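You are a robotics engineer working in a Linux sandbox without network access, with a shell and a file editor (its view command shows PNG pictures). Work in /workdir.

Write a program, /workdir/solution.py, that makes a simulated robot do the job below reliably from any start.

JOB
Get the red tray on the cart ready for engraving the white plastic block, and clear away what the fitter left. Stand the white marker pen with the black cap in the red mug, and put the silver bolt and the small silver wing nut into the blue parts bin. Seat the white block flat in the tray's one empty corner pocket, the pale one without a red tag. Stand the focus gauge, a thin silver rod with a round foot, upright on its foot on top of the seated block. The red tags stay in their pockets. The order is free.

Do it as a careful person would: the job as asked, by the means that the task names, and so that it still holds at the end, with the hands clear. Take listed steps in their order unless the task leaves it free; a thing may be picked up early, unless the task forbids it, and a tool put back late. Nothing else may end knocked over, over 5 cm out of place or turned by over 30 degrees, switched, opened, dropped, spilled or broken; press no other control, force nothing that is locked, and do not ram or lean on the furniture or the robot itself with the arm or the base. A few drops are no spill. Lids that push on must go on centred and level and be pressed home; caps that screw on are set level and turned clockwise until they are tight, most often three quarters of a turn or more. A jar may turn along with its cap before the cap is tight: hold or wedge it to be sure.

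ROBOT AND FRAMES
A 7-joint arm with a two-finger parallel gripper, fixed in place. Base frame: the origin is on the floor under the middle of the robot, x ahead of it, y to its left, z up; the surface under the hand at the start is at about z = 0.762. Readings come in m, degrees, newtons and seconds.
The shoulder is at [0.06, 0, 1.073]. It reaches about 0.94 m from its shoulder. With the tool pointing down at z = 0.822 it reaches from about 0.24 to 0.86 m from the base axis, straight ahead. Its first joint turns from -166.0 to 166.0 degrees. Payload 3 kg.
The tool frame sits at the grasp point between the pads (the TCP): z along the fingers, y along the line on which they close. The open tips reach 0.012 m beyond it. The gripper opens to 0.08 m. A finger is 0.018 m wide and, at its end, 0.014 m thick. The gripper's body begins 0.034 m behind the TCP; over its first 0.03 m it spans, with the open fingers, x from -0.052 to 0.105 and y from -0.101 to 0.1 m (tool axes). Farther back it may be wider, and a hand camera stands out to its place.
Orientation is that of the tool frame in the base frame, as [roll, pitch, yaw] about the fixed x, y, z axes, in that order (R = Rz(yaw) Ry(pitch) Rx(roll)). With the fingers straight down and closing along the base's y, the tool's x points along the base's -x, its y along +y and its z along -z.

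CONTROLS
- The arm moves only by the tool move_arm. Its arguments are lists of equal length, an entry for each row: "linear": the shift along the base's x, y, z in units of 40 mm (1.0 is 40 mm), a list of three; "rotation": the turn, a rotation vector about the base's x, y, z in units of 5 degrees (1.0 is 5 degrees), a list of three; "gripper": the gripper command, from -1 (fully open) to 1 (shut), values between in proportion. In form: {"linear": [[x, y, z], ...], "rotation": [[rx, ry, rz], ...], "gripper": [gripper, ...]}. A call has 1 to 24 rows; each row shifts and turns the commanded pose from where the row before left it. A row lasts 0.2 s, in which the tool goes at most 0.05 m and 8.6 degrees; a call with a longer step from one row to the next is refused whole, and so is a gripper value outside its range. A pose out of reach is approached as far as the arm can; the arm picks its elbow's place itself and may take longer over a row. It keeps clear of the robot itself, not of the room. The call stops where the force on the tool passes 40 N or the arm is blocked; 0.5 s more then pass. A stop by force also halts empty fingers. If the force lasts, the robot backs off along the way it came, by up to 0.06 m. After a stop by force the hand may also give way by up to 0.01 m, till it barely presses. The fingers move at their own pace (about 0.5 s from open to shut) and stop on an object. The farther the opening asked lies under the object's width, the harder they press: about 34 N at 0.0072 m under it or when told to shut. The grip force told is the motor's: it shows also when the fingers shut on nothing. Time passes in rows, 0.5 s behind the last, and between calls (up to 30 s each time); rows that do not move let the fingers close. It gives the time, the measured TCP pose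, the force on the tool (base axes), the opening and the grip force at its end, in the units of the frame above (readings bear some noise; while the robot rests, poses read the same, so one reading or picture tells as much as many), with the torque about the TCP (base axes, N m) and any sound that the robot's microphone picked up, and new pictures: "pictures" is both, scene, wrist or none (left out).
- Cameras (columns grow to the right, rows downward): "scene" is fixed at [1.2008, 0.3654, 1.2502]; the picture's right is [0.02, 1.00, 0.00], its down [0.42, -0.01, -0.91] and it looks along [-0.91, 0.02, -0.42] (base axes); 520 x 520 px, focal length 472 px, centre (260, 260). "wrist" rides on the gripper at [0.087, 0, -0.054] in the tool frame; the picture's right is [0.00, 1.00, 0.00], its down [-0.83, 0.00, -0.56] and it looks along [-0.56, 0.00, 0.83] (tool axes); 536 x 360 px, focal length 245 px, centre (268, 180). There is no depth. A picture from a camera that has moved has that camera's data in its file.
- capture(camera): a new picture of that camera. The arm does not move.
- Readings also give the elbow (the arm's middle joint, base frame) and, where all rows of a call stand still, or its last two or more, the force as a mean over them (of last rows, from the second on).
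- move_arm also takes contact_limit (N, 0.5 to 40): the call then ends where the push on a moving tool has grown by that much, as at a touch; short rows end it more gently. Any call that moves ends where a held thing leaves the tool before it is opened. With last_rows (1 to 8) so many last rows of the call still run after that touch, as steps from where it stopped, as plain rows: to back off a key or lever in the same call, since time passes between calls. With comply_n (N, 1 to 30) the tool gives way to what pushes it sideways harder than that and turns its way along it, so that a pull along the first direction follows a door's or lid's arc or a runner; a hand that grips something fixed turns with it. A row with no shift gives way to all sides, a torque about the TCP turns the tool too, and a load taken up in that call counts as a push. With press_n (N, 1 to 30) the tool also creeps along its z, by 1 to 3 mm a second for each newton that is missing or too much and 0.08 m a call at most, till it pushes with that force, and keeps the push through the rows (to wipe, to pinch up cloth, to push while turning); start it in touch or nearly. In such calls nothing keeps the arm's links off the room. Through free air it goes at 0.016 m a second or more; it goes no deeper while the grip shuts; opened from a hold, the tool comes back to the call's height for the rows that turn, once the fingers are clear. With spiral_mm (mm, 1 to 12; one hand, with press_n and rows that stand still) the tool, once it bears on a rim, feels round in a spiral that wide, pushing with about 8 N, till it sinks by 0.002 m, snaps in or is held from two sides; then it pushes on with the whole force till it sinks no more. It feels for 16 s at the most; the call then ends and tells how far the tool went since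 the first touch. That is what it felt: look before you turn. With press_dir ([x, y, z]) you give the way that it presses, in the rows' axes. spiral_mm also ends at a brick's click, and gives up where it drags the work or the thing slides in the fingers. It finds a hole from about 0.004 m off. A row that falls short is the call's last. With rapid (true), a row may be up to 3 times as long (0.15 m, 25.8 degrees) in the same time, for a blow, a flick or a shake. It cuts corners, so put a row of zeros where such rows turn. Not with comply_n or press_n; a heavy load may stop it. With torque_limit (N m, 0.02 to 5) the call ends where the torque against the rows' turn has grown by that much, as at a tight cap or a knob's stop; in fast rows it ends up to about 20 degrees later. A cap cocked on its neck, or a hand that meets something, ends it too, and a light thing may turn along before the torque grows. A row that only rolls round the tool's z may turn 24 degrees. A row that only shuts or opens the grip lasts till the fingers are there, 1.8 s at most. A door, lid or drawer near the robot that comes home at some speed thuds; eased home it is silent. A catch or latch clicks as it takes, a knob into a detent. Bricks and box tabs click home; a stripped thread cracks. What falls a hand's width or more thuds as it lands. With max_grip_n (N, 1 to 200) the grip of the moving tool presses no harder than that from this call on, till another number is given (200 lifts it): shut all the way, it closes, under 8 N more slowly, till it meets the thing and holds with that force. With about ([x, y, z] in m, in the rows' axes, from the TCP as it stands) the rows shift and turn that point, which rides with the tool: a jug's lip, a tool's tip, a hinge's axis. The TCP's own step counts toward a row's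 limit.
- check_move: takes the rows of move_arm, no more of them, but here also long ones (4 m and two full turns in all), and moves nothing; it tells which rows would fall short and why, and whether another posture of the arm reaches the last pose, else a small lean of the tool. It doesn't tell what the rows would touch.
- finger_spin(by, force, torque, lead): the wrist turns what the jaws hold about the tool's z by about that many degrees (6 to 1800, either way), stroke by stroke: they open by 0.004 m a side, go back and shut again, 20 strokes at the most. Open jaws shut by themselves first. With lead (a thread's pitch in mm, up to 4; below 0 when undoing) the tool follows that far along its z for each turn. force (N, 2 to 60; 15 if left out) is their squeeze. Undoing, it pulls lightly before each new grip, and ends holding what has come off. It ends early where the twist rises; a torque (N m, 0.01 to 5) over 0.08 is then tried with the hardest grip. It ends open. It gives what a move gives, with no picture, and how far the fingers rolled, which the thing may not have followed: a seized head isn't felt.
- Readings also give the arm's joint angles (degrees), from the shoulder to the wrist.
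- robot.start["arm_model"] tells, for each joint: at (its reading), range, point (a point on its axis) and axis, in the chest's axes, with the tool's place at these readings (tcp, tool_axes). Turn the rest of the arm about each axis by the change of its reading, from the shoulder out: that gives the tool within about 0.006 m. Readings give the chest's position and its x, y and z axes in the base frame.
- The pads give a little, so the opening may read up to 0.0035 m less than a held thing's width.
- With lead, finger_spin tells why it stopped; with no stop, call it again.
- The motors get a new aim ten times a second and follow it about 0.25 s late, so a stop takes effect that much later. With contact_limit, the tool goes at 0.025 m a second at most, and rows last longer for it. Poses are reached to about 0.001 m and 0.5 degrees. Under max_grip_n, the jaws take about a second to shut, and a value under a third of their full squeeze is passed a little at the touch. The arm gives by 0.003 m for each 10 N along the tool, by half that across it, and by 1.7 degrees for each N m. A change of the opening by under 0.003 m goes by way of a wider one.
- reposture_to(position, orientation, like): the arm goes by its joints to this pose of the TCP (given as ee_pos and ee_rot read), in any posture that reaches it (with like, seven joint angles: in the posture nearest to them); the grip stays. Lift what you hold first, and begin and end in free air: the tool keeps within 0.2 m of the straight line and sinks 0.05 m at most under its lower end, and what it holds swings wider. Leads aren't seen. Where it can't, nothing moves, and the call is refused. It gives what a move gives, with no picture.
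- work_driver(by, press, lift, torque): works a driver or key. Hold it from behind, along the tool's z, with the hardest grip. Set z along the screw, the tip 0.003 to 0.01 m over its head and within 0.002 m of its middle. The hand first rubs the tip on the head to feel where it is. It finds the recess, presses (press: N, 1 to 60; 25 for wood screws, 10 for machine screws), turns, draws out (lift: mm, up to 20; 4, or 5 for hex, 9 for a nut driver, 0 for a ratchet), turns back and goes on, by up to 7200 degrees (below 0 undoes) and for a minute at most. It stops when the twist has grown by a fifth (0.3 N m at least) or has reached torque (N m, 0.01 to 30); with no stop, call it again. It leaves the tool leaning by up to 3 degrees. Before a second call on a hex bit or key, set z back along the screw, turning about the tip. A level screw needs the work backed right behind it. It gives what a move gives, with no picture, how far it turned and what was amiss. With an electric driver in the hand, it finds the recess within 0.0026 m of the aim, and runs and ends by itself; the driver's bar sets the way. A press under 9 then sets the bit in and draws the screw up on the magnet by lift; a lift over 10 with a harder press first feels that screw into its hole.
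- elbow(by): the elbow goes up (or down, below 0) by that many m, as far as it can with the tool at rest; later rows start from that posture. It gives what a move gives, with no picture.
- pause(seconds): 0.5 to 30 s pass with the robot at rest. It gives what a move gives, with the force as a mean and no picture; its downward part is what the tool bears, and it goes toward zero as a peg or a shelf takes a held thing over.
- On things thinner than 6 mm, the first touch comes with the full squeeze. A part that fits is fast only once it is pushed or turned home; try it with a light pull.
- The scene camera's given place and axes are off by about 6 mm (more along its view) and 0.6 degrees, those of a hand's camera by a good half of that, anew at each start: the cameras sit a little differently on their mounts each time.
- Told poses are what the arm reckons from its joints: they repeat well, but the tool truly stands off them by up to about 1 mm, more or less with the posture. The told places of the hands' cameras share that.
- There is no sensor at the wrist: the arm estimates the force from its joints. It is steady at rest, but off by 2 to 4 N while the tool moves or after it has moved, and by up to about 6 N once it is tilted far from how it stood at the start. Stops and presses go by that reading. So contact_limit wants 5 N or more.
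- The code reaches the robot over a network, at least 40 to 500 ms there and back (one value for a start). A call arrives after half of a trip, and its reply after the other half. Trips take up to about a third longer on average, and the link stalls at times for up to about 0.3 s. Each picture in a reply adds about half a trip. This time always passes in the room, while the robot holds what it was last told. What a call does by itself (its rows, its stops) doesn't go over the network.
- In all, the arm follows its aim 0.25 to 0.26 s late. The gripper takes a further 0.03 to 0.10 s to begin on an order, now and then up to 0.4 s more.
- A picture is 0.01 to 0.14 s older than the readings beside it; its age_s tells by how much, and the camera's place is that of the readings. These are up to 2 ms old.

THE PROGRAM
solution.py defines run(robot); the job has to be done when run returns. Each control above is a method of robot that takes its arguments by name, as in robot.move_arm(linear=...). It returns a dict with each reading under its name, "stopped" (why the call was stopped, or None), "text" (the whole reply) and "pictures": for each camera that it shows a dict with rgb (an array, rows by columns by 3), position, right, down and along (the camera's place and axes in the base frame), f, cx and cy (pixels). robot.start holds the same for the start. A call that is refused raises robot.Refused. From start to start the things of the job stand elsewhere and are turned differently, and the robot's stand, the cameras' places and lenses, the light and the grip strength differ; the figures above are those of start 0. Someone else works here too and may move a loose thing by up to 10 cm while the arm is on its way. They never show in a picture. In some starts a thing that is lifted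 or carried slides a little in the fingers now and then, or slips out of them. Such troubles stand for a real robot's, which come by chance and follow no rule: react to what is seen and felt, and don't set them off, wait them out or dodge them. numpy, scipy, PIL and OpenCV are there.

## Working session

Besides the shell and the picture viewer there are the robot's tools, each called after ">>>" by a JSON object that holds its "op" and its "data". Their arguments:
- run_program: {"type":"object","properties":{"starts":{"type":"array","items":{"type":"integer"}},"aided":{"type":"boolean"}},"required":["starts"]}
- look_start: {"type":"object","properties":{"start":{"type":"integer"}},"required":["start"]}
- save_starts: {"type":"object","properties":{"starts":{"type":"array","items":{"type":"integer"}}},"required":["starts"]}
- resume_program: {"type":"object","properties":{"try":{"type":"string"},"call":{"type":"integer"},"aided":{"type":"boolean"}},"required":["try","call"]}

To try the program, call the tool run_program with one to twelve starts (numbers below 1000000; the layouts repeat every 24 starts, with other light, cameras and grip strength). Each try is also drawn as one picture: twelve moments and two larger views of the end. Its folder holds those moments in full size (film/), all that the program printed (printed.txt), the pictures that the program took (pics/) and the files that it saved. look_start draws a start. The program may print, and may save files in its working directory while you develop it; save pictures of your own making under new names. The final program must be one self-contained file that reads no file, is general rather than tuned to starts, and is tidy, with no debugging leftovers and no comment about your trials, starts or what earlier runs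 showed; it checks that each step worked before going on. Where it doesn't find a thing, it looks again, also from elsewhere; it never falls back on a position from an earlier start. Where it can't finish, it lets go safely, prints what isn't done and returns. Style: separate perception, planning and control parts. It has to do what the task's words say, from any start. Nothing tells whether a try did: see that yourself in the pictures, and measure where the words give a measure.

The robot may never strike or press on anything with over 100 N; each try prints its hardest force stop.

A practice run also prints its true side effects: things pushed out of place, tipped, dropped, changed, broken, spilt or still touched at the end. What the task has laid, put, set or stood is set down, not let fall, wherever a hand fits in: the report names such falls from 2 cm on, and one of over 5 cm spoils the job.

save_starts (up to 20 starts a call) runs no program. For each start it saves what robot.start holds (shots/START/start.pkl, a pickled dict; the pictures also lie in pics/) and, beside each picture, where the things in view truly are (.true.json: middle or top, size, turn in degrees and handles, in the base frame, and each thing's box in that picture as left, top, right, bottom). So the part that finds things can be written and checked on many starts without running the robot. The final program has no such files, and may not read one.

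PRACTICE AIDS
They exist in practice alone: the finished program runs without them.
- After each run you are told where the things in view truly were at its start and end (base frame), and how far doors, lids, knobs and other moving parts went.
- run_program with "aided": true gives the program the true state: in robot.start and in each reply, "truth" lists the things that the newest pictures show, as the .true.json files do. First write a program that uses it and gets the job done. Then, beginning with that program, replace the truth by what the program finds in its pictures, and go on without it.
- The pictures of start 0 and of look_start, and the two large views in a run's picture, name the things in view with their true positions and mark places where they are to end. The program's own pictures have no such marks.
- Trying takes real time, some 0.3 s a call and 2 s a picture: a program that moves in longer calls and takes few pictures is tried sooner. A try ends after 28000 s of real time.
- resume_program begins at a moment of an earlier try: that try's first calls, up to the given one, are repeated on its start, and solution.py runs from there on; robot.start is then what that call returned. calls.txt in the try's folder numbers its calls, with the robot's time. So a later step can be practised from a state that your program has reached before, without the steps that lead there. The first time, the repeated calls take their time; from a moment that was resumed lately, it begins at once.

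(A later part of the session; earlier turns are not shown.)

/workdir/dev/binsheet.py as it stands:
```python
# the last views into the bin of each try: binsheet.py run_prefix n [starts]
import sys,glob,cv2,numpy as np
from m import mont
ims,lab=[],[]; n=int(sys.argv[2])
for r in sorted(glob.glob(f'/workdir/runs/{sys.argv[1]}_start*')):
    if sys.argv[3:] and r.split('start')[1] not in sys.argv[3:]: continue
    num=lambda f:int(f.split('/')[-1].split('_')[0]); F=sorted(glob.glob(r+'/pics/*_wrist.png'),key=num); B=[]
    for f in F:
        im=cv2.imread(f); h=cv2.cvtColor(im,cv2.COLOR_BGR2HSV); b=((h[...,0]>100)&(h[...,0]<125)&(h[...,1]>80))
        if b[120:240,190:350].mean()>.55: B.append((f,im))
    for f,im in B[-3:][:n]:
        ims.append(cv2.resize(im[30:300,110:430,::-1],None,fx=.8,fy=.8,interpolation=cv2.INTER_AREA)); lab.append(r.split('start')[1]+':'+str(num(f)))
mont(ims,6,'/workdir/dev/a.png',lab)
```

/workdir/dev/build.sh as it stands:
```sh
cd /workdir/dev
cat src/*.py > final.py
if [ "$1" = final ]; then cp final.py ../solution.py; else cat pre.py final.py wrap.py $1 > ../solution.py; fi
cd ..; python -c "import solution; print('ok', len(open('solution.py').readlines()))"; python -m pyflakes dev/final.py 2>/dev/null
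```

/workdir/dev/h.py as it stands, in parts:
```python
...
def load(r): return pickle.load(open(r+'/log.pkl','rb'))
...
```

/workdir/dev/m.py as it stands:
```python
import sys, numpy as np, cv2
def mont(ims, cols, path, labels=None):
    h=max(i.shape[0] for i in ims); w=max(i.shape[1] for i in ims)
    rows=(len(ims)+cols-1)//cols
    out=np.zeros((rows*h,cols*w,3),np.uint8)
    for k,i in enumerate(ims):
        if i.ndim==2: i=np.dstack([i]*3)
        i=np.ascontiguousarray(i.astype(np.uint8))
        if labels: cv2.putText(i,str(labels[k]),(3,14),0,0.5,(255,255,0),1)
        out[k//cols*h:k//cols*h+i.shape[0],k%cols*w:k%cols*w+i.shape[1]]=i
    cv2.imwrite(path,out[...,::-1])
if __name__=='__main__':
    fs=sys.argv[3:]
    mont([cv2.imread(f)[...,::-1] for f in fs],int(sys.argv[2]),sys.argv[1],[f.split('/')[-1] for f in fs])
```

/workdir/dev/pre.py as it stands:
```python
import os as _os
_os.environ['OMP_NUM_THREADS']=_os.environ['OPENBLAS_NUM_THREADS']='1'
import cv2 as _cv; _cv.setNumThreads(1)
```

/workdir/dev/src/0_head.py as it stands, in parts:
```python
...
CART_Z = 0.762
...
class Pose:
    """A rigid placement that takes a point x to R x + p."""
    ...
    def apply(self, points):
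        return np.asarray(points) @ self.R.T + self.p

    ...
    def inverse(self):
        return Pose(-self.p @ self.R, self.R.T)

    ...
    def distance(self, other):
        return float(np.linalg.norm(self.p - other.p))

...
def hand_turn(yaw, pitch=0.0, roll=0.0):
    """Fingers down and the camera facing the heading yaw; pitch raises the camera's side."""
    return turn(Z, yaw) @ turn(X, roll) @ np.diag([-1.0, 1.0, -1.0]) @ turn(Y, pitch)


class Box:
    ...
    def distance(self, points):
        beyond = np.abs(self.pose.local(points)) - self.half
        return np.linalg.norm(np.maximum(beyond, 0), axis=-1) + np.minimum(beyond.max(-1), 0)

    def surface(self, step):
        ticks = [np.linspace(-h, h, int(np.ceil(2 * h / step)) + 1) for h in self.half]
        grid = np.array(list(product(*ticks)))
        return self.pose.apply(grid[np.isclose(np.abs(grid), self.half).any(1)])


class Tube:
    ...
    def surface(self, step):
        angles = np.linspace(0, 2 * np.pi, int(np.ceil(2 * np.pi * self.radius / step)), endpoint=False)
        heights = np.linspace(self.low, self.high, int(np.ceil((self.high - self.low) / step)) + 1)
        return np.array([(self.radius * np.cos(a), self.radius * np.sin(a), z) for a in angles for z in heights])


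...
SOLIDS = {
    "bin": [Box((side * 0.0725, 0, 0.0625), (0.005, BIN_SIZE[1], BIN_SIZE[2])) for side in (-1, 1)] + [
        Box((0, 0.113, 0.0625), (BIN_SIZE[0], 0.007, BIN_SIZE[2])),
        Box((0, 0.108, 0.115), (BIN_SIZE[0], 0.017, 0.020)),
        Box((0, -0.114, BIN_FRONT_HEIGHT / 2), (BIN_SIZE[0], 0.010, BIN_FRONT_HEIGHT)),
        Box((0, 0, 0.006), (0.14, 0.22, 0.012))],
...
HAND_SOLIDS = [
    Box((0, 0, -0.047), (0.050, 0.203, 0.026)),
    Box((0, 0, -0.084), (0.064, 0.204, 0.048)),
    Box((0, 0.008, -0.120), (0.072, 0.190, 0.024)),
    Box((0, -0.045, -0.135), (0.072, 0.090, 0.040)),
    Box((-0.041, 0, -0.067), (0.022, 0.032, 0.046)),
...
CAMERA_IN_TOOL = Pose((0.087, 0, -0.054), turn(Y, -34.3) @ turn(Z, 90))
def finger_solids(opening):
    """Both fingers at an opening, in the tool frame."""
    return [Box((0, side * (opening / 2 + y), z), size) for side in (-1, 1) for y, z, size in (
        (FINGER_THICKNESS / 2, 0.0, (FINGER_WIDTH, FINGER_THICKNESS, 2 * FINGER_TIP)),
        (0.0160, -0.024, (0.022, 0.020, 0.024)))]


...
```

View /workdir/dev/a.png

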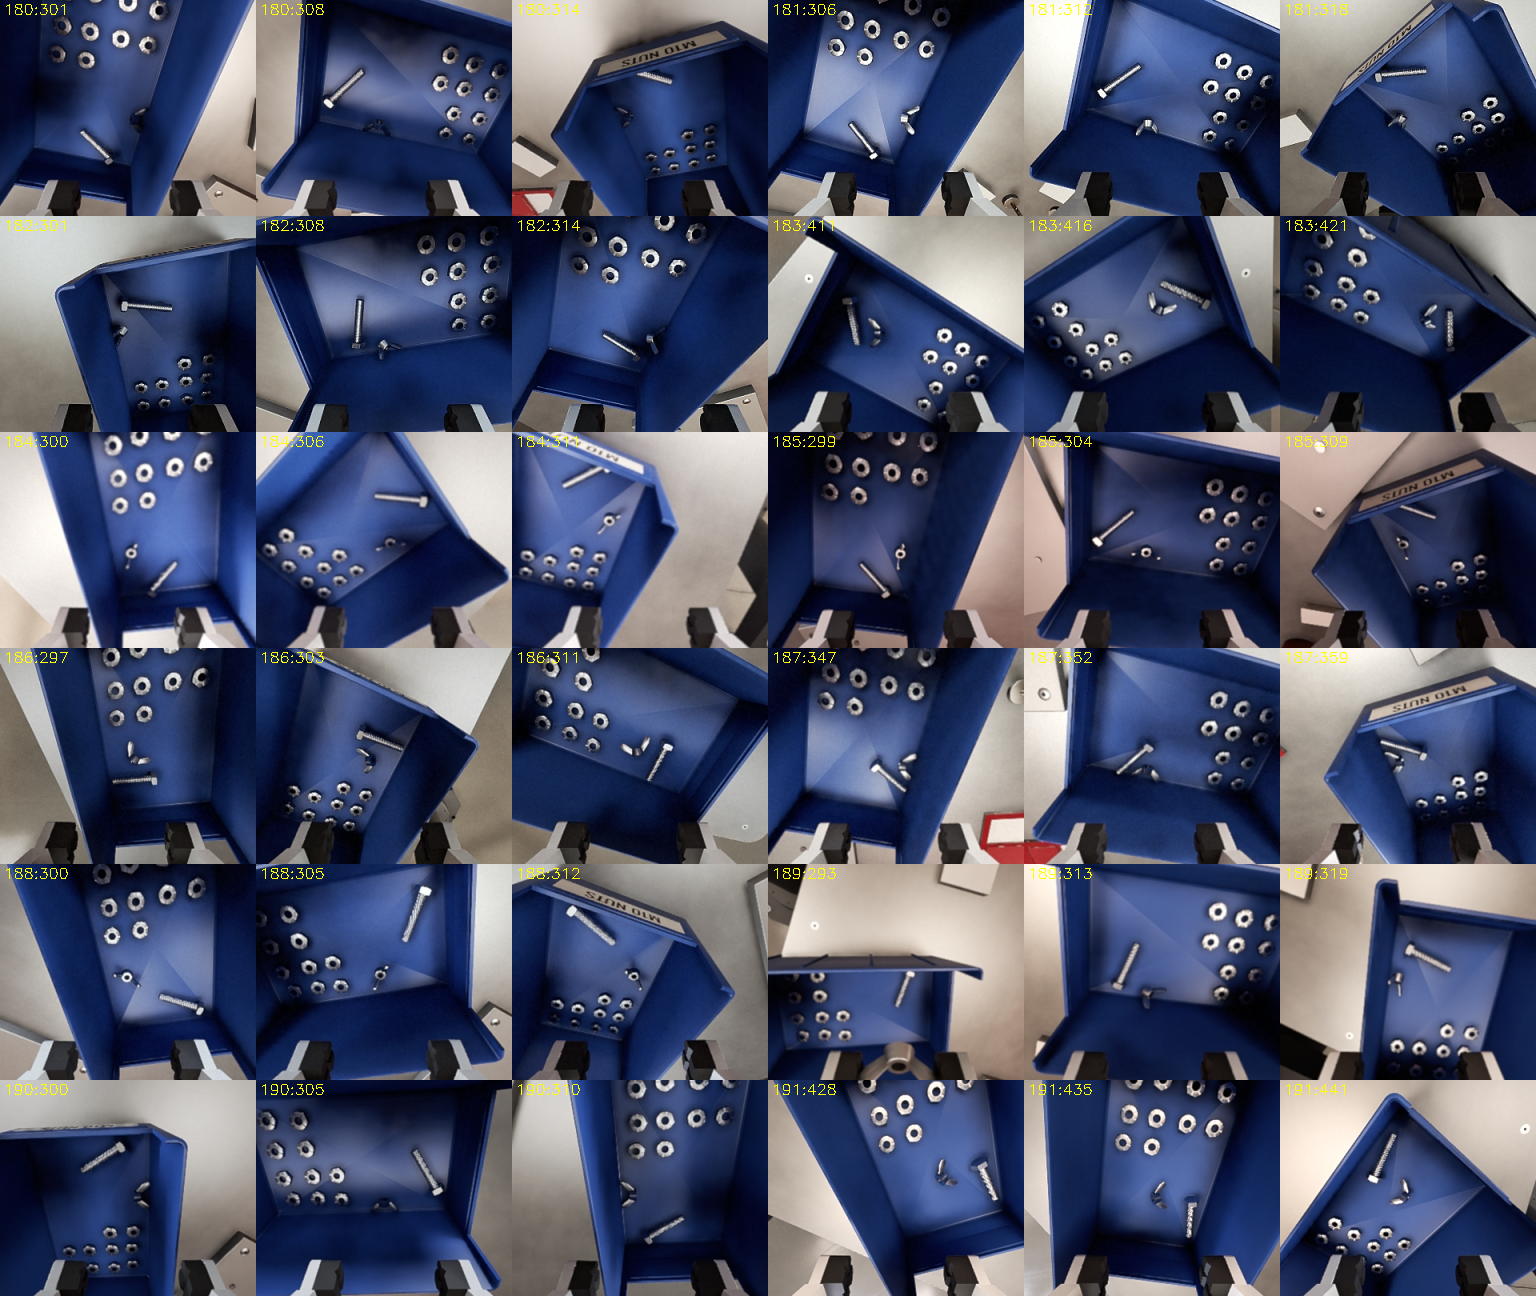

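```bash
cd /workdir/dev; sh build.sh final; rm -rf src_038; cp -r src src_038; md5sum ../solution.py
```

```text
ok 1834
ff9c04f998df5cd4d55d185fb57178b3  ../solution.py
```

>>> {"op": "run_program", "data": {"starts": [192,193,194,195,196,197,198,199,200,201,202,203]}}

```text
start 192: the program ran to its end; ended at 588 s after 478 calls; force stops 0; side effects: none; picture: runs/040_start192/film.png
truly, at the start (base frame, m): marker pen middle [0.367, 0.562, 0.778], turned -45.0 degrees; red mug middle [0.016, 0.56, 0.811], turned 24.0 degrees; bolt middle [0.621, 0.566, 0.778], turned -45.0 degrees; parts bin middle [0.446, 0.1, 0.824], turned 34.0 degrees; wing nut middle [0.486, 0.705, 0.779], turned -45.0 degrees; white plastic block middle [0.361, 0.298, 0.769], turned 43.0 degrees; red tray corner pocket top [0.54, 0.445, 0.766], turned -41.0 degrees; focus gauge middle [0.213, 0.308, 0.798], turned -21.0 degrees; nut middle [0.455, 0.17, 0.77], turned 171.0 degrees; nut middle [0.437, 0.199, 0.77], turned 125.0 degrees; nut middle [0.431, 0.153, 0.77], turned 132.0 degrees; nut middle [0.411, 0.181, 0.77], turned 137.0 degrees; nut middle [0.404, 0.135, 0.77], turned 143.0 degrees; nut middle [0.421, 0.111, 0.77], turned 138.0 degrees; nut middle [0.384, 0.164, 0.77], turned 127.0 degrees; nut middle [0.381, 0.118, 0.77], turned 154.0 degrees
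truly, at the end (base frame, m): marker pen middle [-0.009, 0.559, 0.831], turned -46.0 degrees; red mug middle [0.016, 0.56, 0.811], turned 24.0 degrees; parts bin middle [0.446, 0.1, 0.824], turned 34.0 degrees; white plastic block middle [0.538, 0.446, 0.773], turned 138.0 degrees; red tray corner pocket top [0.54, 0.445, 0.766], turned -41.0 degrees; focus gauge middle [0.537, 0.446, 0.817], turned -30.0 degrees; red tag blank middle [0.478, 0.5, 0.768], turned -41.0 degrees; red tag blank middle [0.576, 0.486, 0.768], turned -41.0 degrees; red tag blank middle [0.514, 0.541, 0.768], turned -41.0 degrees; red tag blank middle [0.416, 0.554, 0.768], turned -41.0 degrees; red tag blank middle [0.627, 0.544, 0.768], turned -42.0 degrees; red tray middle [0.509, 0.597, 0.765], turned -41.0 degrees; red tag blank middle [0.565, 0.599, 0.768], turned -41.0 degrees; red tag blank middle [0.452, 0.595, 0.768], turned -41.0 degrees; red tag blank middle [0.663, 0.585, 0.768], turned -41.0 degrees; red tag blank middle [0.503, 0.653, 0.768], turned -41.0 degrees
the gauge slipped out of the fingers
the gauge slipped out of the fingers
All done.

start 193: the program ran to its end; ended at 502 s after 404 calls; force stops 0; side effects: none; picture: runs/040_start193/film.png
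truly, at the start (base frame, m): marker pen middle [0.332, 0.598, 0.778], turned -45.0 degrees; red mug middle [0.08, 0.668, 0.811], turned 41.0 degrees; bolt middle [0.586, 0.601, 0.778], turned -45.0 degrees; parts bin middle [0.556, 0.185, 0.824], turned 88.0 degrees; wing nut middle [0.45, 0.74, 0.779], turned -45.0 degrees; white plastic block middle [0.22, 0.345, 0.769], turned -50.0 degrees; red tray corner pocket top [0.504, 0.48, 0.766], turned -41.0 degrees; focus gauge middle [0.414, 0.398, 0.798], turned 124.0 degrees
truly, at the end (base frame, m): marker pen middle [0.055, 0.649, 0.833], turned -137.0 degrees; red mug middle [0.08, 0.668, 0.811], turned 41.0 degrees; parts bin middle [0.556, 0.185, 0.824], turned 88.0 degrees; white plastic block middle [0.505, 0.481, 0.773], turned -42.0 degrees; red tray corner pocket top [0.504, 0.48, 0.766], turned -41.0 degrees; focus gauge middle [0.505, 0.481, 0.817], turned 135.0 degrees; red tag blank middle [0.541, 0.522, 0.768], turned -41.0 degrees; red tag blank middle [0.442, 0.535, 0.768], turned -41.0 degrees; red tag blank middle [0.479, 0.576, 0.768], turned -41.0 degrees; red tag blank middle [0.592, 0.579, 0.768], turned -41.0 degrees; red tag blank middle [0.53, 0.634, 0.768], turned -41.0 degrees; red tray middle [0.474, 0.632, 0.765], turned -41.0 degrees; red tag blank middle [0.628, 0.62, 0.768], turned -41.0 degrees; red tag blank middle [0.381, 0.59, 0.768], turned -41.0 degrees; red tag blank middle [0.417, 0.631, 0.768], turned -41.0 degrees; red tag blank middle [0.566, 0.675, 0.768], turned -41.0 degrees
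All done.

start 194: the program ran to its end; ended at 627 s after 407 calls; force stops 0; side effects: none; picture: runs/040_start194/film.png
truly, at the start (base frame, m): marker pen middle [0.332, 0.597, 0.778], turned -45.0 degrees; red mug middle [0.128, 0.637, 0.811], turned -137.0 degrees; bolt middle [0.586, 0.601, 0.778], turned -45.0 degrees; parts bin middle [0.67, 0.133, 0.824], turned 34.0 degrees; wing nut middle [0.451, 0.74, 0.779], turned -45.0 degrees; white plastic block middle [0.363, 0.456, 0.769], turned -9.0 degrees; red tray corner pocket top [0.504, 0.48, 0.766], turned -42.0 degrees; focus gauge middle [0.328, 0.386, 0.798], turned 74.0 degrees; red tag blank middle [0.443, 0.535, 0.768], turned -42.0 degrees
truly, at the end (base frame, m): marker pen middle [0.152, 0.64, 0.833], turned -32.0 degrees; red mug middle [0.128, 0.637, 0.811], turned -137.0 degrees; parts bin middle [0.67, 0.133, 0.824], turned 34.0 degrees; white plastic block middle [0.504, 0.48, 0.773], turned -41.0 degrees; red tray corner pocket top [0.504, 0.48, 0.766], turned -41.0 degrees; focus gauge middle [0.505, 0.479, 0.817], turned 75.0 degrees; red tag blank middle [0.541, 0.521, 0.768], turned -41.0 degrees; red tag blank middle [0.592, 0.579, 0.768], turned -41.0 degrees; red tag blank middle [0.479, 0.576, 0.768], turned -41.0 degrees; red tag blank middle [0.443, 0.535, 0.768], turned -41.0 degrees; red tag blank middle [0.53, 0.634, 0.768], turned -41.0 degrees; red tag blank middle [0.628, 0.62, 0.768], turned -41.0 degrees; red tray middle [0.474, 0.632, 0.765], turned -41.0 degrees; red tag blank middle [0.567, 0.675, 0.768], turned -41.0 degrees; red tag blank middle [0.417, 0.631, 0.768], turned -41.0 degrees; red tag blank middle [0.381, 0.589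, 0.768], turned -41.0 degrees
All done.

start 195: the program ran to its end; ended at 657 s after 411 calls; force stops 0; side effects: none; picture: runs/040_start195/film.png
truly, at the start (base frame, m): marker pen middle [0.367, 0.562, 0.778], turned -45.0 degrees; red mug middle [0.23, 0.334, 0.811], turned -129.0 degrees; bolt middle [0.621, 0.566, 0.778], turned -45.0 degrees; parts bin middle [0.559, 0.095, 0.824], turned -38.0 degrees; wing nut middle [0.486, 0.705, 0.779], turned -45.0 degrees; white plastic block middle [0.504, 0.286, 0.769], turned -46.0 degrees; red tray corner pocket top [0.54, 0.445, 0.766], turned -42.0 degrees; focus gauge middle [0.347, 0.214, 0.798], turned -133.0 degrees
truly, at the end (base frame, m): marker pen middle [0.235, 0.338, 0.833], turned -120.0 degrees; red mug middle [0.23, 0.334, 0.811], turned -129.0 degrees; parts bin middle [0.559, 0.095, 0.824], turned -38.0 degrees; white plastic block middle [0.541, 0.444, 0.773], turned -42.0 degrees; red tray corner pocket top [0.54, 0.445, 0.766], turned -41.0 degrees; focus gauge middle [0.541, 0.444, 0.817], turned -134.0 degrees; red tag blank middle [0.478, 0.499, 0.768], turned -41.0 degrees; red tag blank middle [0.576, 0.486, 0.768], turned -41.0 degrees; red tag blank middle [0.515, 0.541, 0.768], turned -41.0 degrees; red tag blank middle [0.628, 0.544, 0.768], turned -42.0 degrees; red tag blank middle [0.416, 0.554, 0.768], turned -41.0 degrees; red tray middle [0.509, 0.597, 0.765], turned -41.0 degrees; red tag blank middle [0.566, 0.598, 0.768], turned -41.0 degrees; red tag blank middle [0.453, 0.595, 0.768], turned -41.0 degrees; red tag blank middle [0.663, 0.584, 0.768], turned -41.0 degrees; red tag blank middle [0.504, 0.653, 0.768], turned -41.0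 degrees
All done.

start 196: the program ran to its end; ended at 566 s after 403 calls; force stops 0; side effects: none; picture: runs/040_start196/film.png
truly, at the start (base frame, m): marker pen middle [0.607, 0.137, 0.778], turned -90.0 degrees; red mug middle [0.466, 0.255, 0.811], turned -8.0 degrees; bolt middle [0.789, -0.039, 0.778], turned -90.0 degrees; parts bin middle [0.42, -0.48, 0.824], turned 108.0 degrees; wing nut middle [0.792, 0.155, 0.779], turned -90.0 degrees; white plastic block middle [0.526, 0.027, 0.769], turned -1.0 degrees; red tray corner pocket top [0.646, -0.067, 0.766], turned -87.0 degrees; focus gauge middle [0.327, -0.136, 0.798], turned 107.0 degrees; red tag blank middle [0.631, 0.18, 0.768], turned -87.0 degrees; red tag blank middle [0.636, 0.097, 0.768], turned -87.0 degrees; red tag blank middle [0.686, 0.183, 0.768], turned -87.0 degrees; red tag blank middle [0.691, 0.101, 0.768], turned -87.0 degrees
truly, at the end (base frame, m): marker pen middle [0.434, 0.251, 0.834], turned -150.0 degrees; red mug middle [0.466, 0.255, 0.811], turned -8.0 degrees; parts bin middle [0.42, -0.48, 0.824], turned 108.0 degrees; white plastic block middle [0.647, -0.068, 0.773], turned -87.0 degrees; red tray corner pocket top [0.646, -0.067, 0.766], turned -87.0 degrees; focus gauge middle [0.647, -0.068, 0.817], turned 105.0 degrees; red tag blank middle [0.701, -0.064, 0.768], turned -87.0 degrees; red tag blank middle [0.641, 0.015, 0.768], turned -87.0 degrees; red tag blank middle [0.696, 0.018, 0.768], turned -87.0 degrees; red tag blank middle [0.778, -0.059, 0.768], turned -86.0 degrees; red tray middle [0.732, 0.062, 0.765], turned -87.0 degrees; red tag blank middle [0.636, 0.097, 0.768], turned -87.0 degrees; red tag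 blank middle [0.773, 0.023, 0.768], turned -87.0 degrees; red tag blank middle [0.691, 0.101, 0.768], turned -87.0 degrees; red tag blank middle [0.833, -0.056, 0.768], turned -87.0 degrees; red tag blank middle [0.768, 0.105, 0.768], turned -87.0 degrees
All done.

start 197: the program ran to its end; ended at 590 s after 443 calls; force stops 0; side effects: none; picture: runs/040_start197/film.png
truly, at the start (base frame, m): marker pen middle [0.367, 0.562, 0.778], turned -45.0 degrees; red mug middle [0.231, 0.378, 0.811], turned -37.0 degrees; bolt middle [0.621, 0.566, 0.778], turned -45.0 degrees; parts bin middle [0.564, 0.043, 0.824], turned 74.0 degrees; wing nut middle [0.486, 0.705, 0.779], turned -45.0 degrees; white plastic block middle [0.488, 0.243, 0.769], turned 148.0 degrees; red tray corner pocket top [0.54, 0.445, 0.766], turned -42.0 degrees; focus gauge middle [0.356, 0.401, 0.798], turned -130.0 degrees
truly, at the end (base frame, m): marker pen middle [0.213, 0.402, 0.833], turned -75.0 degrees; red mug middle [0.231, 0.378, 0.811], turned -37.0 degrees; parts bin middle [0.564, 0.043, 0.824], turned 74.0 degrees; white plastic block middle [0.539, 0.444, 0.773], turned 139.0 degrees; red tray corner pocket top [0.54, 0.445, 0.766], turned -41.0 degrees; focus gauge middle [0.54, 0.445, 0.817], turned -135.0 degrees; red tag blank middle [0.478, 0.499, 0.768], turned -41.0 degrees; red tag blank middle [0.576, 0.486, 0.768], turned -41.0 degrees; red tag blank middle [0.515, 0.541, 0.768], turned -41.0 degrees; red tag blank middle [0.627, 0.544, 0.768], turned -42.0 degrees; red tag blank middle [0.416, 0.554, 0.768], turned -41.0 degrees; red tray middle [0.509, 0.597, 0.765], turned -41.0 degrees; red tag blank middle [0.566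, 0.598, 0.768], turned -41.0 degrees; red tag blank middle [0.453, 0.595, 0.768], turned -41.0 degrees; red tag blank middle [0.664, 0.585, 0.768], turned -41.0 degrees; red tag blank middle [0.504, 0.653, 0.768], turned -41.0 degrees
the block slipped out of the fingers
All done.

start 198: the program ran to its end; ended at 519 s after 434 calls; force stops 0; side effects: none; picture: runs/040_start198/film.png
truly, at the start (base frame, m): marker pen middle [0.657, 0.088, 0.778], turned -90.0 degrees; red mug middle [0.382, 0.265, 0.811], turned 159.0 degrees; bolt middle [0.839, -0.089, 0.778], turned -90.0 degrees; parts bin middle [0.391, -0.392, 0.824], turned 162.0 degrees; wing nut middle [0.842, 0.105, 0.779], turned -90.0 degrees; white plastic block middle [0.478, -0.207, 0.769], turned -86.0 degrees; red tray corner pocket top [0.696, -0.117, 0.766], turned -87.0 degrees; focus gauge middle [0.323, 0.027, 0.798], turned 27.0 degrees; nut middle [0.398, -0.419, 0.77], turned -94.0 degrees; nut middle [0.331, -0.429, 0.77], turned -60.0 degrees; nut middle [0.359, -0.437, 0.77], turned -99.0 degrees; nut middle [0.429, -0.427, 0.77], turned -60.0 degrees; nut middle [0.39, -0.446, 0.77], turned -88.0 degrees; nut middle [0.417, -0.454, 0.77], turned -78.0 degrees; nut middle [0.349, -0.47, 0.77], turned -94.0 degrees; nut middle [0.38, -0.48, 0.77], turned -104.0 degrees
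truly, at the end (base frame, m): marker pen middle [0.401, 0.272, 0.833], turned -101.0 degrees; red mug middle [0.382, 0.265, 0.811], turned 159.0 degrees; parts bin middle [0.391, -0.392, 0.824], turned 162.0 degrees; white plastic block middle [0.696, -0.117, 0.773], turned -87.0 degrees; red tray corner pocket top [0.696, -0.117, 0.766], turned -86.0 degrees; focus gauge middle [0.696, -0.117, 0.817], turned 30.0 degrees; red tag blank middle [0.751, -0.114, 0.768], turned -86.0 degrees; red tag blank middle [0.691, -0.035, 0.768], turned -86.0 degrees; red tag blank middle [0.746, -0.032, 0.768], turned -86.0 degrees; red tag blank middle [0.828, -0.109, 0.768], turned -87.0 degrees; red tag blank middle [0.823, -0.027, 0.768], turned -86.0 degrees; red tray middle [0.782, 0.012, 0.765], turned -86.0 degrees; red tag blank middle [0.883, -0.106, 0.768], turned -86.0 degrees; red tag blank middle [0.686, 0.047, 0.768], turned -86.0 degrees; red tag blank middle [0.741, 0.051, 0.768], turned -86.0 degrees; red tag blank middle [0.878, -0.023, 0.768], turned -86.0 degrees
the mug may have been moved
All done.

start 199: the program ran to its end; ended at 480 s after 397 calls; force stops 0; side effects: wing nut was let fall 2 cm into its place; picture: runs/040_start199/film.png
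truly, at the start (base frame, m): marker pen middle [0.367, 0.562, 0.778], turned -45.0 degrees; red mug middle [0.058, 0.493, 0.811], turned -162.0 degrees; bolt middle [0.621, 0.566, 0.778], turned -45.0 degrees; parts bin middle [0.508, 0.173, 0.824], turned 127.0 degrees; wing nut middle [0.486, 0.705, 0.779], turned -45.0 degrees; white plastic block middle [0.36, 0.35, 0.769], turned -5.0 degrees; red tray corner pocket top [0.54, 0.445, 0.766], turned -41.0 degrees; focus gauge middle [0.303, 0.292, 0.798], turned 124.0 degrees; nut middle [0.437, 0.177, 0.77], turned -95.0 degrees; nut middle [0.41, 0.158, 0.77], turned -142.0 degrees; nut middle [0.455, 0.154, 0.77], turned -134.0 degrees; nut middle [0.428, 0.133, 0.77], turned -129.0 degrees; nut middle [0.498, 0.147, 0.77], turned -129.0 degrees; nut middle [0.475, 0.129, 0.77], turned -123.0 degrees; nut middle [0.448, 0.107, 0.77], turned -139.0 degrees; nut middle [0.493, 0.107, 0.77], turned -113.0 degrees
truly, at the end (base frame, m): marker pen middle [0.076, 0.483, 0.834], turned -86.0 degrees; red mug middle [0.058, 0.493, 0.811], turned -162.0 degrees; bolt middle [0.548, 0.231, 0.772], turned -71.0 degrees; parts bin middle [0.508, 0.173, 0.824], turned 127.0 degrees; white plastic block middle [0.54, 0.444, 0.773], turned -41.0 degrees; red tray corner pocket top [0.54, 0.445, 0.766], turned -41.0 degrees; focus gauge middle [0.538, 0.445, 0.817], turned 135.0 degrees; red tag blank middle [0.576, 0.486, 0.768], turned -41.0 degrees; red tag blank middle [0.478, 0.5, 0.768], turned -41.0 degrees; red tag blank middle [0.514, 0.541, 0.768], turned -41.0 degrees; red tag blank middle [0.627, 0.544, 0.768], turned -42.0 degrees; red tag blank middle [0.565, 0.599, 0.768], turned -41.0 degrees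; red tray middle [0.509, 0.597, 0.765], turned -41.0 degrees; red tag blank middle [0.663, 0.585, 0.768], turned -40.0 degrees; red tag blank middle [0.416, 0.554, 0.768], turned -41.0 degrees; red tag blank middle [0.452, 0.595, 0.768], turned -41.0 degrees
All done.

start 200: the program ran to its end; ended at 538 s after 404 calls; force stops 0; side effects: none; picture: runs/040_start200/film.png
truly, at the start (base frame, m): marker pen middle [0.367, 0.562, 0.778], turned -45.0 degrees; red mug middle [0.082, 0.439, 0.811], turned -45.0 degrees; bolt middle [0.621, 0.566, 0.778], turned -45.0 degrees; parts bin middle [0.525, 0.036, 0.824], turned 66.0 degrees; wing nut middle [0.486, 0.705, 0.779], turned -45.0 degrees; white plastic block middle [0.429, 0.257, 0.769], turned 34.0 degrees; red tray corner pocket top [0.54, 0.445, 0.766], turned -42.0 degrees; focus gauge middle [0.227, 0.327, 0.798], turned -116.0 degrees; nut middle [0.496, 0.1, 0.77], turned -156.0 degrees; nut middle [0.484, 0.073, 0.77], turned 165.0 degrees; nut middle [0.471, 0.044, 0.77], turned 175.0 degrees; nut middle [0.498, 0.032, 0.77], turned 170.0 degrees; nut middle [0.461, 0.017, 0.77], turned -174.0 degrees; nut middle [0.486, 0.003, 0.77], turned -156.0 degrees
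truly, at the end (base frame, m): marker pen middle [0.079, 0.444, 0.833], turned -28.0 degrees; red mug middle [0.082, 0.439, 0.811], turned -45.0 degrees; parts bin middle [0.525, 0.036, 0.824], turned 66.0 degrees; white plastic block middle [0.541, 0.446, 0.773], turned -42.0 degrees; red tray corner pocket top [0.54, 0.445, 0.766], turned -41.0 degrees; focus gauge middle [0.542, 0.447, 0.817], turned -120.0 degrees; red tag blank middle [0.576, 0.486, 0.768], turned -41.0 degrees; red tag blank middle [0.627, 0.544, 0.768], turned -42.0 degrees; red tag blank middle [0.515, 0.541, 0.768], turned -41.0 degrees; red tag blank middle [0.478, 0.499, 0.768], turned -41.0 degrees; red tag blank middle [0.566, 0.598, 0.768], turned -41.0 degrees; red tag blank middle [0.664, 0.585, 0.768], turned -41.0 degrees; red tray middle [0.509, 0.597, 0.765], turned -41.0 degrees; red tag blank middle [0.602, 0.639, 0.768], turned -41.0 degrees; red tag blank middle [0.453, 0.595, 0.768], turned -41.0 degrees; red tag blank middle [0.416, 0.554, 0.768], turned -41.0 degrees
All done.

start 201: the program ran to its end; ended at 496 s after 404 calls; force stops 0; side effects: none; picture: runs/040_start201/film.png
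truly, at the start (base frame, m): marker pen middle [0.527, -0.403, 0.778], turned -135.0 degrees; red mug middle [0.485, -0.083, 0.811], turned -42.0 degrees; bolt middle [0.531, -0.656, 0.778], turned -135.0 degrees; parts bin middle [0.094, -0.647, 0.824], turned 138.0 degrees; wing nut middle [0.67, -0.521, 0.779], turned -135.0 degrees; white plastic block middle [0.218, -0.513, 0.769], turned 110.0 degrees; red tray corner pocket top [0.41, -0.575, 0.766], turned -131.0 degrees; focus gauge middle [0.289, -0.278, 0.798], turned 102.0 degrees
truly, at the end (base frame, m): marker pen middle [0.458, -0.066, 0.833], turned 165.0 degrees; red mug middle [0.485, -0.083, 0.811], turned -42.0 degrees; parts bin middle [0.094, -0.647, 0.824], turned 138.0 degrees; white plastic block middle [0.41, -0.575, 0.773], turned 49.0 degrees; red tray corner pocket top [0.41, -0.575, 0.766], turned -131.0 degrees; focus gauge middle [0.41, -0.577, 0.817], turned 105.0 degrees; red tag blank middle [0.451, -0.612, 0.768], turned -131.0 degrees; red tag blank middle [0.464, -0.513, 0.768], turned -131.0 degrees; red tag blank middle [0.505, -0.55, 0.768], turned -131.0 degrees; red tag blank middle [0.508, -0.663, 0.768], turned -131.0 degrees; red tag blank middle [0.519, -0.452, 0.768], turned -131.0 degrees; red tray middle [0.562, -0.544, 0.765], turned -131.0 degrees; red tag blank middle [0.563, -0.601, 0.768], turned -131.0 degrees; red tag blank middle [0.56, -0.488, 0.768], turned -131.0 degrees; red tag blank middle [0.55, -0.699, 0.768], turned -131.0 degrees; red tag blank middle [0.618, -0.539, 0.768], turned -131.0 degrees
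All done.

start 202: the program ran to its end; ended at 502 s after 407 calls; force stops 0; side effects: wing nut was let fall 3 cm into its place; picture: runs/040_start202/film.png
truly, at the start (base frame, m): marker pen middle [0.657, 0.137, 0.778], turned -90.0 degrees; red mug middle [0.396, 0.308, 0.811], turned 92.0 degrees; bolt middle [0.839, -0.039, 0.778], turned -90.0 degrees; parts bin middle [0.532, -0.322, 0.824], turned -176.0 degrees; wing nut middle [0.842, 0.155, 0.779], turned -90.0 degrees; white plastic block middle [0.507, 0.038, 0.769], turned -111.0 degrees; red tray corner pocket top [0.696, -0.067, 0.766], turned -87.0 degrees; focus gauge middle [0.436, 0.016, 0.798], turned -40.0 degrees
truly, at the end (base frame, m): marker pen middle [0.401, 0.273, 0.835], turned -76.0 degrees; red mug middle [0.396, 0.308, 0.811], turned 92.0 degrees; parts bin middle [0.532, -0.322, 0.824], turned -176.0 degrees; white plastic block middle [0.696, -0.068, 0.773], turned -86.0 degrees; red tray corner pocket top [0.696, -0.067, 0.766], turned -87.0 degrees; focus gauge middle [0.695, -0.067, 0.817], turned -29.0 degrees; red tag blank middle [0.751, -0.064, 0.768], turned -87.0 degrees; red tag blank middle [0.691, 0.015, 0.768], turned -87.0 degrees; red tag blank middle [0.746, 0.018, 0.768], turned -87.0 degrees; red tag blank middle [0.828, -0.059, 0.768], turned -87.0 degrees; red tag blank middle [0.823, 0.023, 0.768], turned -87.0 degrees; red tray middle [0.782, 0.062, 0.765], turned -87.0 degrees; red tag blank middle [0.883, -0.056, 0.768], turned -87.0 degrees; red tag blank middle [0.686, 0.097, 0.768], turned -87.0 degrees; red tag blank middle [0.741, 0.101, 0.768], turned -87.0 degrees; red tag blank middle [0.878, 0.026,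 0.768], turned -87.0 degrees
All done.

start 203: the program ran to its end; ended at 567 s after 465 calls; force stops 0; side effects: none; picture: runs/040_start203/film.png
truly, at the start (base frame, m): marker pen middle [0.332, 0.597, 0.778], turned -45.0 degrees; red mug middle [0.175, 0.317, 0.811], turned 146.0 degrees; bolt middle [0.586, 0.601, 0.778], turned -45.0 degrees; parts bin middle [0.487, 0.159, 0.824], turned -57.0 degrees; wing nut middle [0.451, 0.74, 0.779], turned -45.0 degrees; white plastic block middle [0.284, 0.39, 0.769], turned 172.0 degrees; red tray corner pocket top [0.504, 0.48, 0.766], turned -42.0 degrees; focus gauge middle [0.336, 0.199, 0.798], turned 91.0 degrees
truly, at the end (base frame, m): marker pen middle [0.182, 0.296, 0.832], turned 44.0 degrees; red mug middle [0.175, 0.317, 0.811], turned 146.0 degrees; parts bin middle [0.487, 0.159, 0.824], turned -57.0 degrees; white plastic block middle [0.505, 0.481, 0.773], turned 139.0 degrees; red tray corner pocket top [0.504, 0.48, 0.766], turned -41.0 degrees; focus gauge middle [0.504, 0.478, 0.817], turned 120.0 degrees; red tag blank middle [0.443, 0.535, 0.768], turned -41.0 degrees; red tag blank middle [0.479, 0.576, 0.768], turned -41.0 degrees; red tag blank middle [0.541, 0.521, 0.768], turned -41.0 degrees; red tag blank middle [0.381, 0.589, 0.768], turned -41.0 degrees; red tag blank middle [0.417, 0.631, 0.768], turned -41.0 degrees; red tray middle [0.474, 0.632, 0.765], turned -41.0 degrees; red tag blank middle [0.53, 0.634, 0.768], turned -41.0 degrees; red tag blank middle [0.592, 0.579, 0.768], turned -42.0 degrees; red tag blank middle [0.468, 0.688, 0.768], turned -41.0 degrees; red tag blank middle [0.319, 0.644, 0.768], turned -41.0 degrees
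All done.
```

```bash
cd /workdir/dev; export OMP_NUM_THREADS=1 OPENBLAS_NUM_THREADS=1; python binsheet.py 040 3; head -5 ../runs/040_start202/calls.txt | cut -c1-250; ls ../runs/040_start202 ../runs/040_start202/film
```

```text
1 1.1 s pause
2 1.1 s capture
3 2.1 s check_move
4 4.5 s move_arm
5 5.4 s elbow
../runs/040_start202:
calls.txt
film
film.png
pics
printed.txt
solution.py

../runs/040_start202/film:
00_0s.png
01_19s.png
02_40s.png
03_65s.png
04_90s.png
05_121s.png
06_168s.png
07_212s.png
08_266s.png
09_332s.png
10_412s.png
11_502s.png
```

View /workdir/dev/a.png

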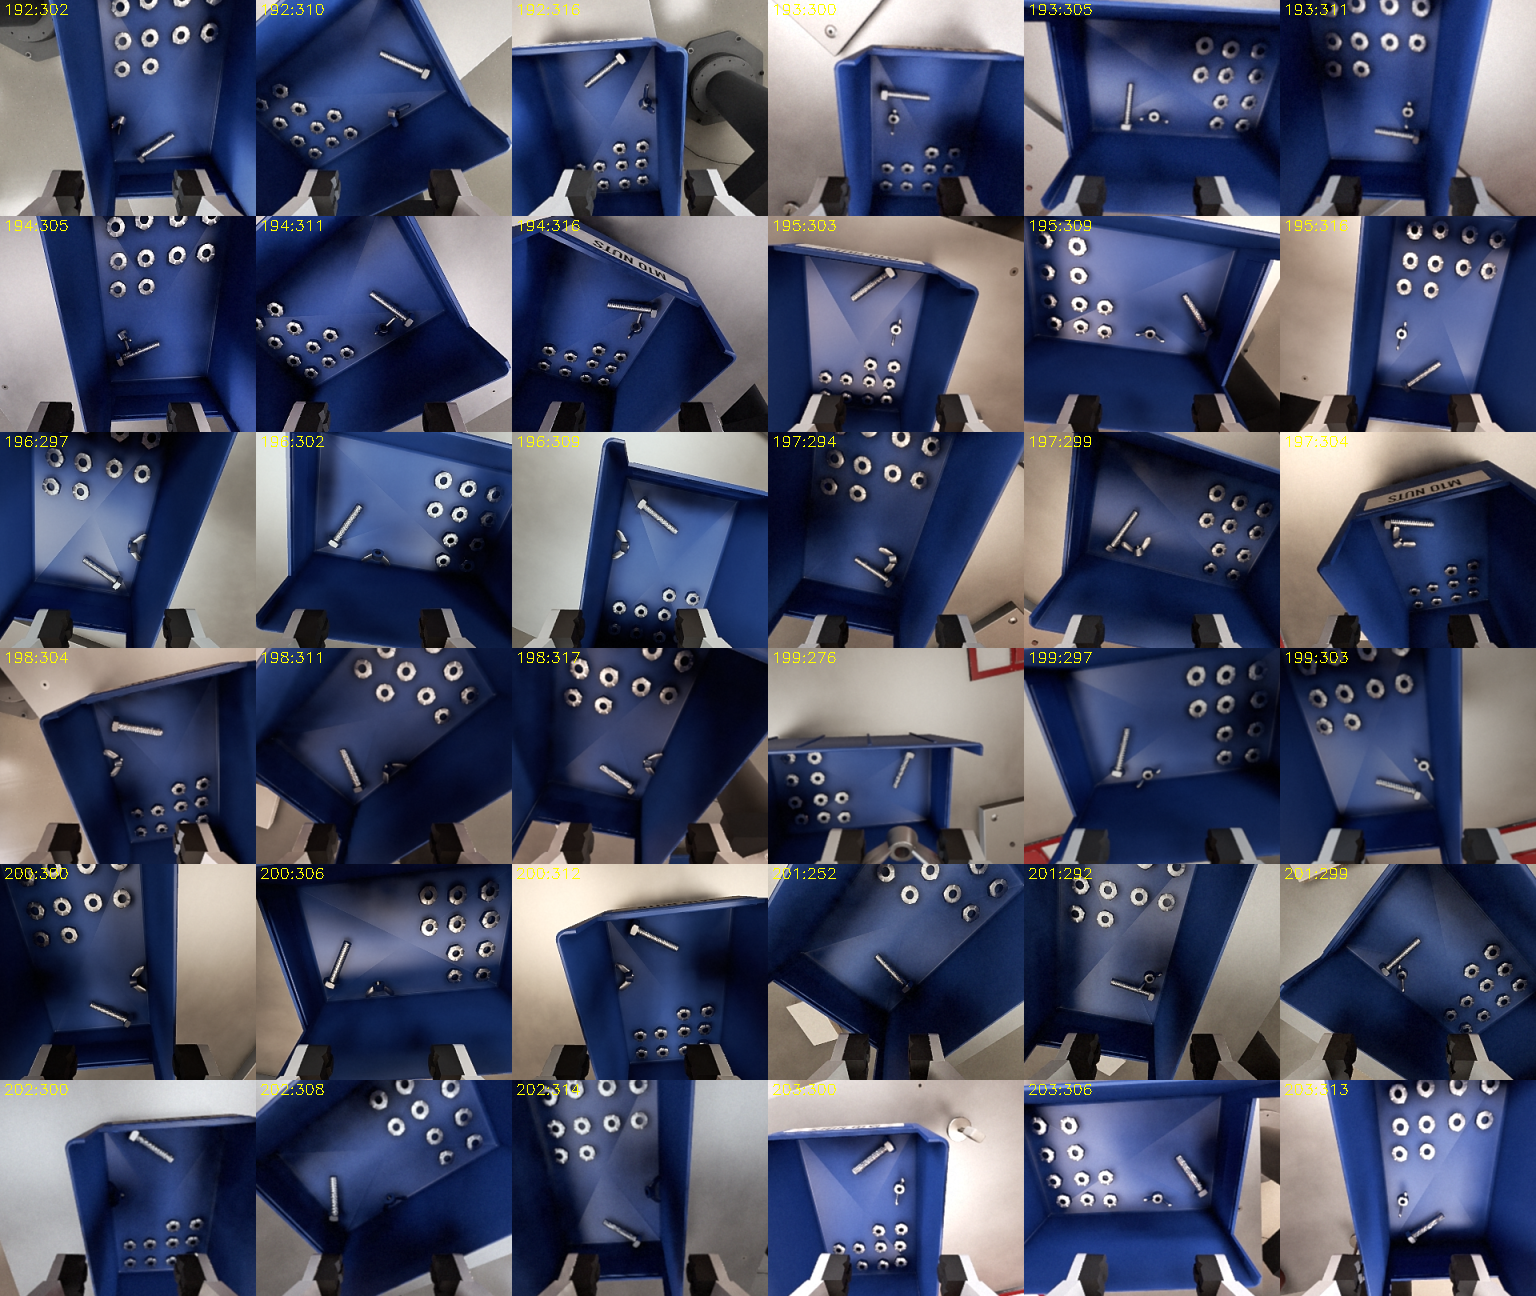

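View /workdir/runs/040_start202/film.png

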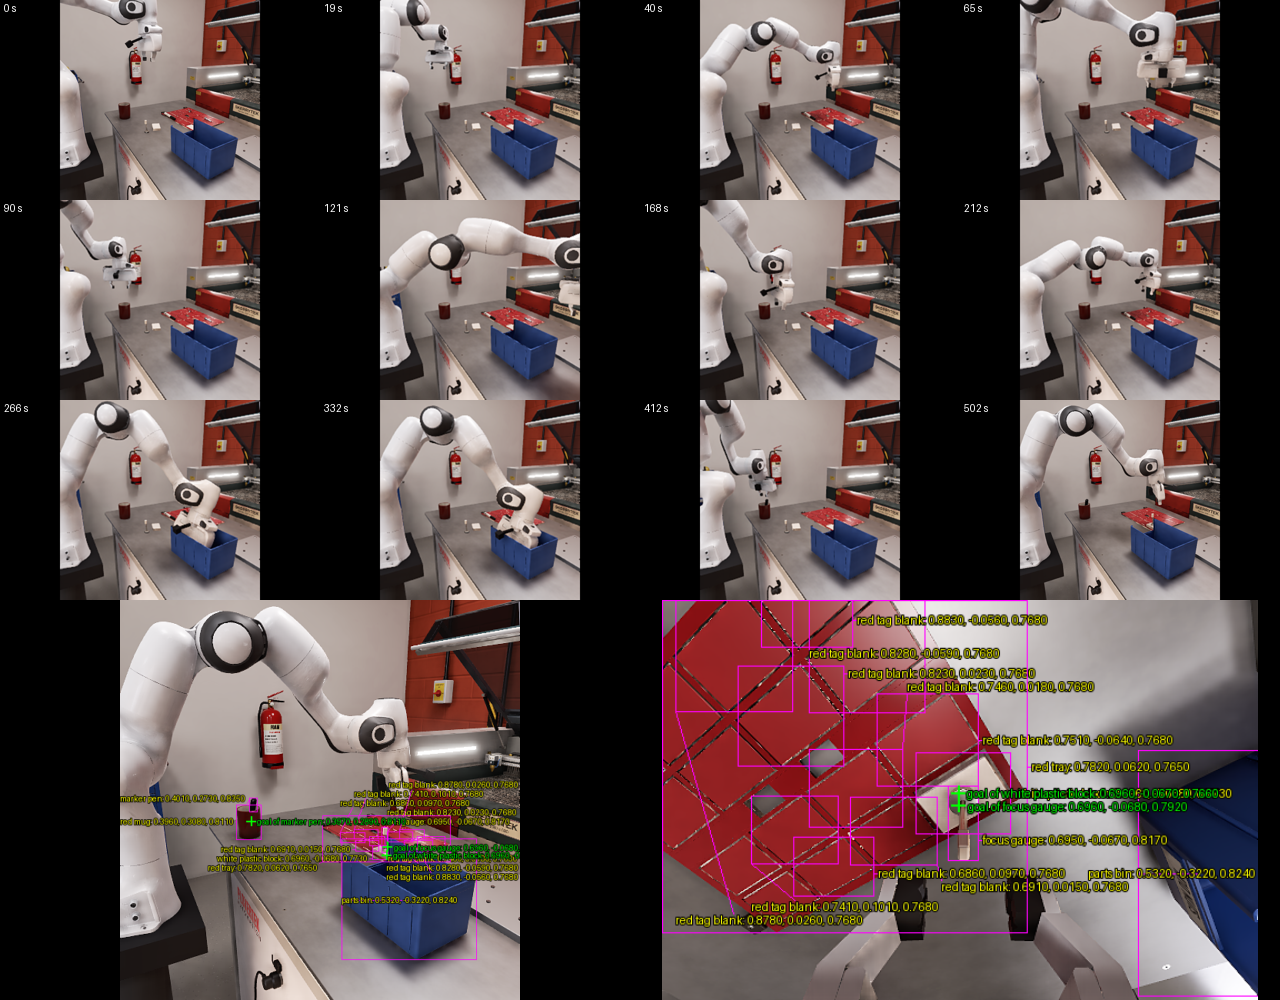

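```bash
cd /workdir/dev; export OMP_NUM_THREADS=1 OPENBLAS_NUM_THREADS=1; cat > t.py <<'E'
from h import *
from scipy.optimize import differential_evolution as de
hp=surface(HAND_SOLIDS,.005); fp=surface(finger_solids(.049),.005); P=np.vstack([hp,fp])
W=SOLIDS['bin']
def gap(v,ups=(0,.015,.035,.06,.09,.12)):
    x,y,h,yaw,pitch,roll=v
    T=Pose((x,y,h),hand_turn(yaw,pitch,roll)); q=T.apply(P); g=1
    for u in ups:
        qq=q+u*Z; qq=qq[qq[:,2]<.16]
        if len(qq): g=min(g,min(w.distance(qq).min() for w in W[:-1]))
    g=min(g,(q[:len(hp),2]-.012).min(), (q[:,2]-.004).min()+.003)
    return g
print('now',[round(gap((-.037,a,h,0,20,-8))*1000,1) for a in(-.048,-.038,-.028) for h in(.039,.042)])
h=float(sys.argv[1])
for seed in range(3):
    r=de(lambda v:-gap((v[0],v[1],h,v[2],v[3],v[4]),(0,.03,.06,.1)),[(-.06,.06),(-.1,-.01),(-70,40),(-20,55),(-35,15)],seed=seed,popsize=12,maxiter=35,polish=False,tol=1e-3)
    print(h,np.round(r.x,3),round(-r.fun*1000,1),flush=True)
E
(timeout 550 python t.py 0.022 > /tmp/a1.txt & timeout 550 python t.py 0.031 > /tmp/a2.txt; wait); cat /tmp/a1.txt /tmp/a2.txt
```

```text
now [np.float64(6.5), np.float64(9.5), np.float64(6.5), np.float64(9.5), np.float64(6.5), np.float64(9.5)]
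0.022 [ -0.051  -0.034  -2.155  14.314 -11.492] -1.1
0.022 [ -0.043  -0.03   -2.246  15.595 -12.081] -1.1
0.022 [ -0.047  -0.026  -4.754  16.975 -11.803] -1.0
now [np.float64(6.5), np.float64(9.5), np.float64(6.5), np.float64(9.5), np.float64(6.5), np.float64(9.5)]
0.031 [ -0.047  -0.029  -2.885  30.663 -13.266] 2.4
0.031 [ -0.047  -0.027  -7.043  29.897 -12.623] 2.1
0.031 [ -0.042  -0.039   9.323  30.941 -13.731] 2.2
```

```bash
cd /workdir/dev; export OMP_NUM_THREADS=1 OPENBLAS_NUM_THREADS=1; cat > t.py <<'E'
from h import *
import json
for r in sorted(glob.glob('/workdir/runs/03[67]_*')+glob.glob('/workdir/runs/040_*')):
    num=lambda f:int(f.split('/')[-1].split('_')[0]); out=[]
    for f in sorted(glob.glob(r+'/pics/*_wrist.json'),key=num):
        if 'true' in f: continue
        p=json.load(open(f)); cam=Pose(p['position'],np.column_stack([p['right'],p['down'],p['along']])); tool=cam@CAMERA_IN_TOOL.inverse()
        roll=np.degrees(np.arcsin(tool.R[2,1]))
        if abs(abs(roll)-7.8)<1.2 and tool.p[2]>.96: out.append('%d: h%.1f p%.0f'%(num(f),(tool.p[2]-.17-CART_Z)*1000,np.degrees(np.arcsin(tool.R[2,0]))))
    print(r.split('/')[-1],out)
E
python t.py; grep -n "" ../runs/040_start202/calls.txt | sed -n 262,300p | cut -d: -f2- | tr '\n' ';'
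```

```text
036_start168 ['233: h39.0 p19', '285: h38.9 p20']
036_start169 ['240: h39.1 p20', '291: h39.4 p20']
036_start170 ['236: h39.3 p20', '286: h39.0 p20']
036_start171 ['232: h38.7 p20', '285: h40.2 p20']
036_start172 ['237: h39.3 p20', '289: h40.0 p20']
036_start173 ['234: h39.0 p20', '284: h38.9 p20']
036_start174 ['234: h37.5 p20', '285: h38.9 p20']
036_start175 ['227: h40.1 p20', '275: h39.4 p20']
036_start176 ['228: h38.6 p20', '278: h39.2 p20']
036_start177 ['234: h38.4 p20', '283: h38.7 p20']
036_start178 ['240: h39.9 p20']
036_start179 ['241: h39.0 p20', '291: h39.1 p20']
037_start180 ['237: h40.2 p20', '287: h39.2 p20']
037_start181 ['242: h39.7 p20', '292: h38.7 p20']
037_start182 ['237: h39.4 p20', '286: h39.8 p20']
037_start183 ['292: h38.4 p20', '397: h39.1 p20']
037_start184 ['237: h38.9 p20', '286: h38.8 p20']
037_start185 ['236: h39.4 p20', '285: h39.7 p19']
037_start186 ['235: h38.8 p20', '284: h39.6 p20']
037_start187 ['235: h39.5 p20', '334: h39.1 p20']
037_start188 ['236: h40.1 p20', '287: h39.5 p20']
037_start189 ['243: h39.3 p20', '293: h39.1 p20']
037_start190 ['238: h38.7 p20', '287: h39.1 p20']
037_start191 ['238: h40.0 p20', '403: h39.7 p20']
040_start192 ['236: h39.4 p20', '288: h39.3 p20']
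040_start193 ['234: h39.0 p20', '285: h38.7 p20']
040_start194 ['240: h39.8 p20', '291: h38.9 p20']
040_start195 ['236: h39.6 p19', '288: h40.1 p19']
040_start196 ['235: h38.6 p20', '284: h38.7 p20']
040_start197 ['232: h39.6 p20', '281: h39.0 p20']
040_start198 ['240: h39.5 p20', '290: h39.1 p20']
040_start199 ['229: h39.4 p20', '276: h39.6 p20']
040_start200 ['236: h38.5 p20', '285: h39.2 p20']
040_start201 ['231: h41.8 p10', '279: h38.9 p20']
040_start202 ['237: h38.6 p20', '286: h38.8 p20']
040_start203 ['235: h39.4 p20', '286: h39.4 p20']
262 340.6 s elbow;263 341.7 s pause;264 341.8 s capture;265 342.0 s check_move;266 342.1 s check_move;267 347.5 s move_arm;268 350.1 s move_arm;269 350.9 s elbow;270 352.0 s pause;271 352.1 s capture;272 352.3 s check_move;273 352.4 s check_move;274 355.0 s move_arm;275 355.8 s elbow;276 356.9 s pause;277 357.0 s capture;278 361.5 s check_move;279 361.6 s check_move;280 362.4 s move_arm;281 362.5 s check_move;282 365.7 s move_arm;283 366.8 s pause;284 366.8 s capture;285 368.4 s move_arm;286 369.4 s pause;287 369.5 s capture;288 370.7 s move_arm;289 372.3 s move_arm;290 373.3 s move_arm;291 374.9 s move_arm;292 375.2 s check_move;293 375.3 s check_move;294 379.7 s move_arm;295 380.8 s pause;296 380.9 s capture;297 381.6 s check_move;298 383.0 s move_arm;299 388.0 s move_arm;300 389.9 s move_arm;
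```

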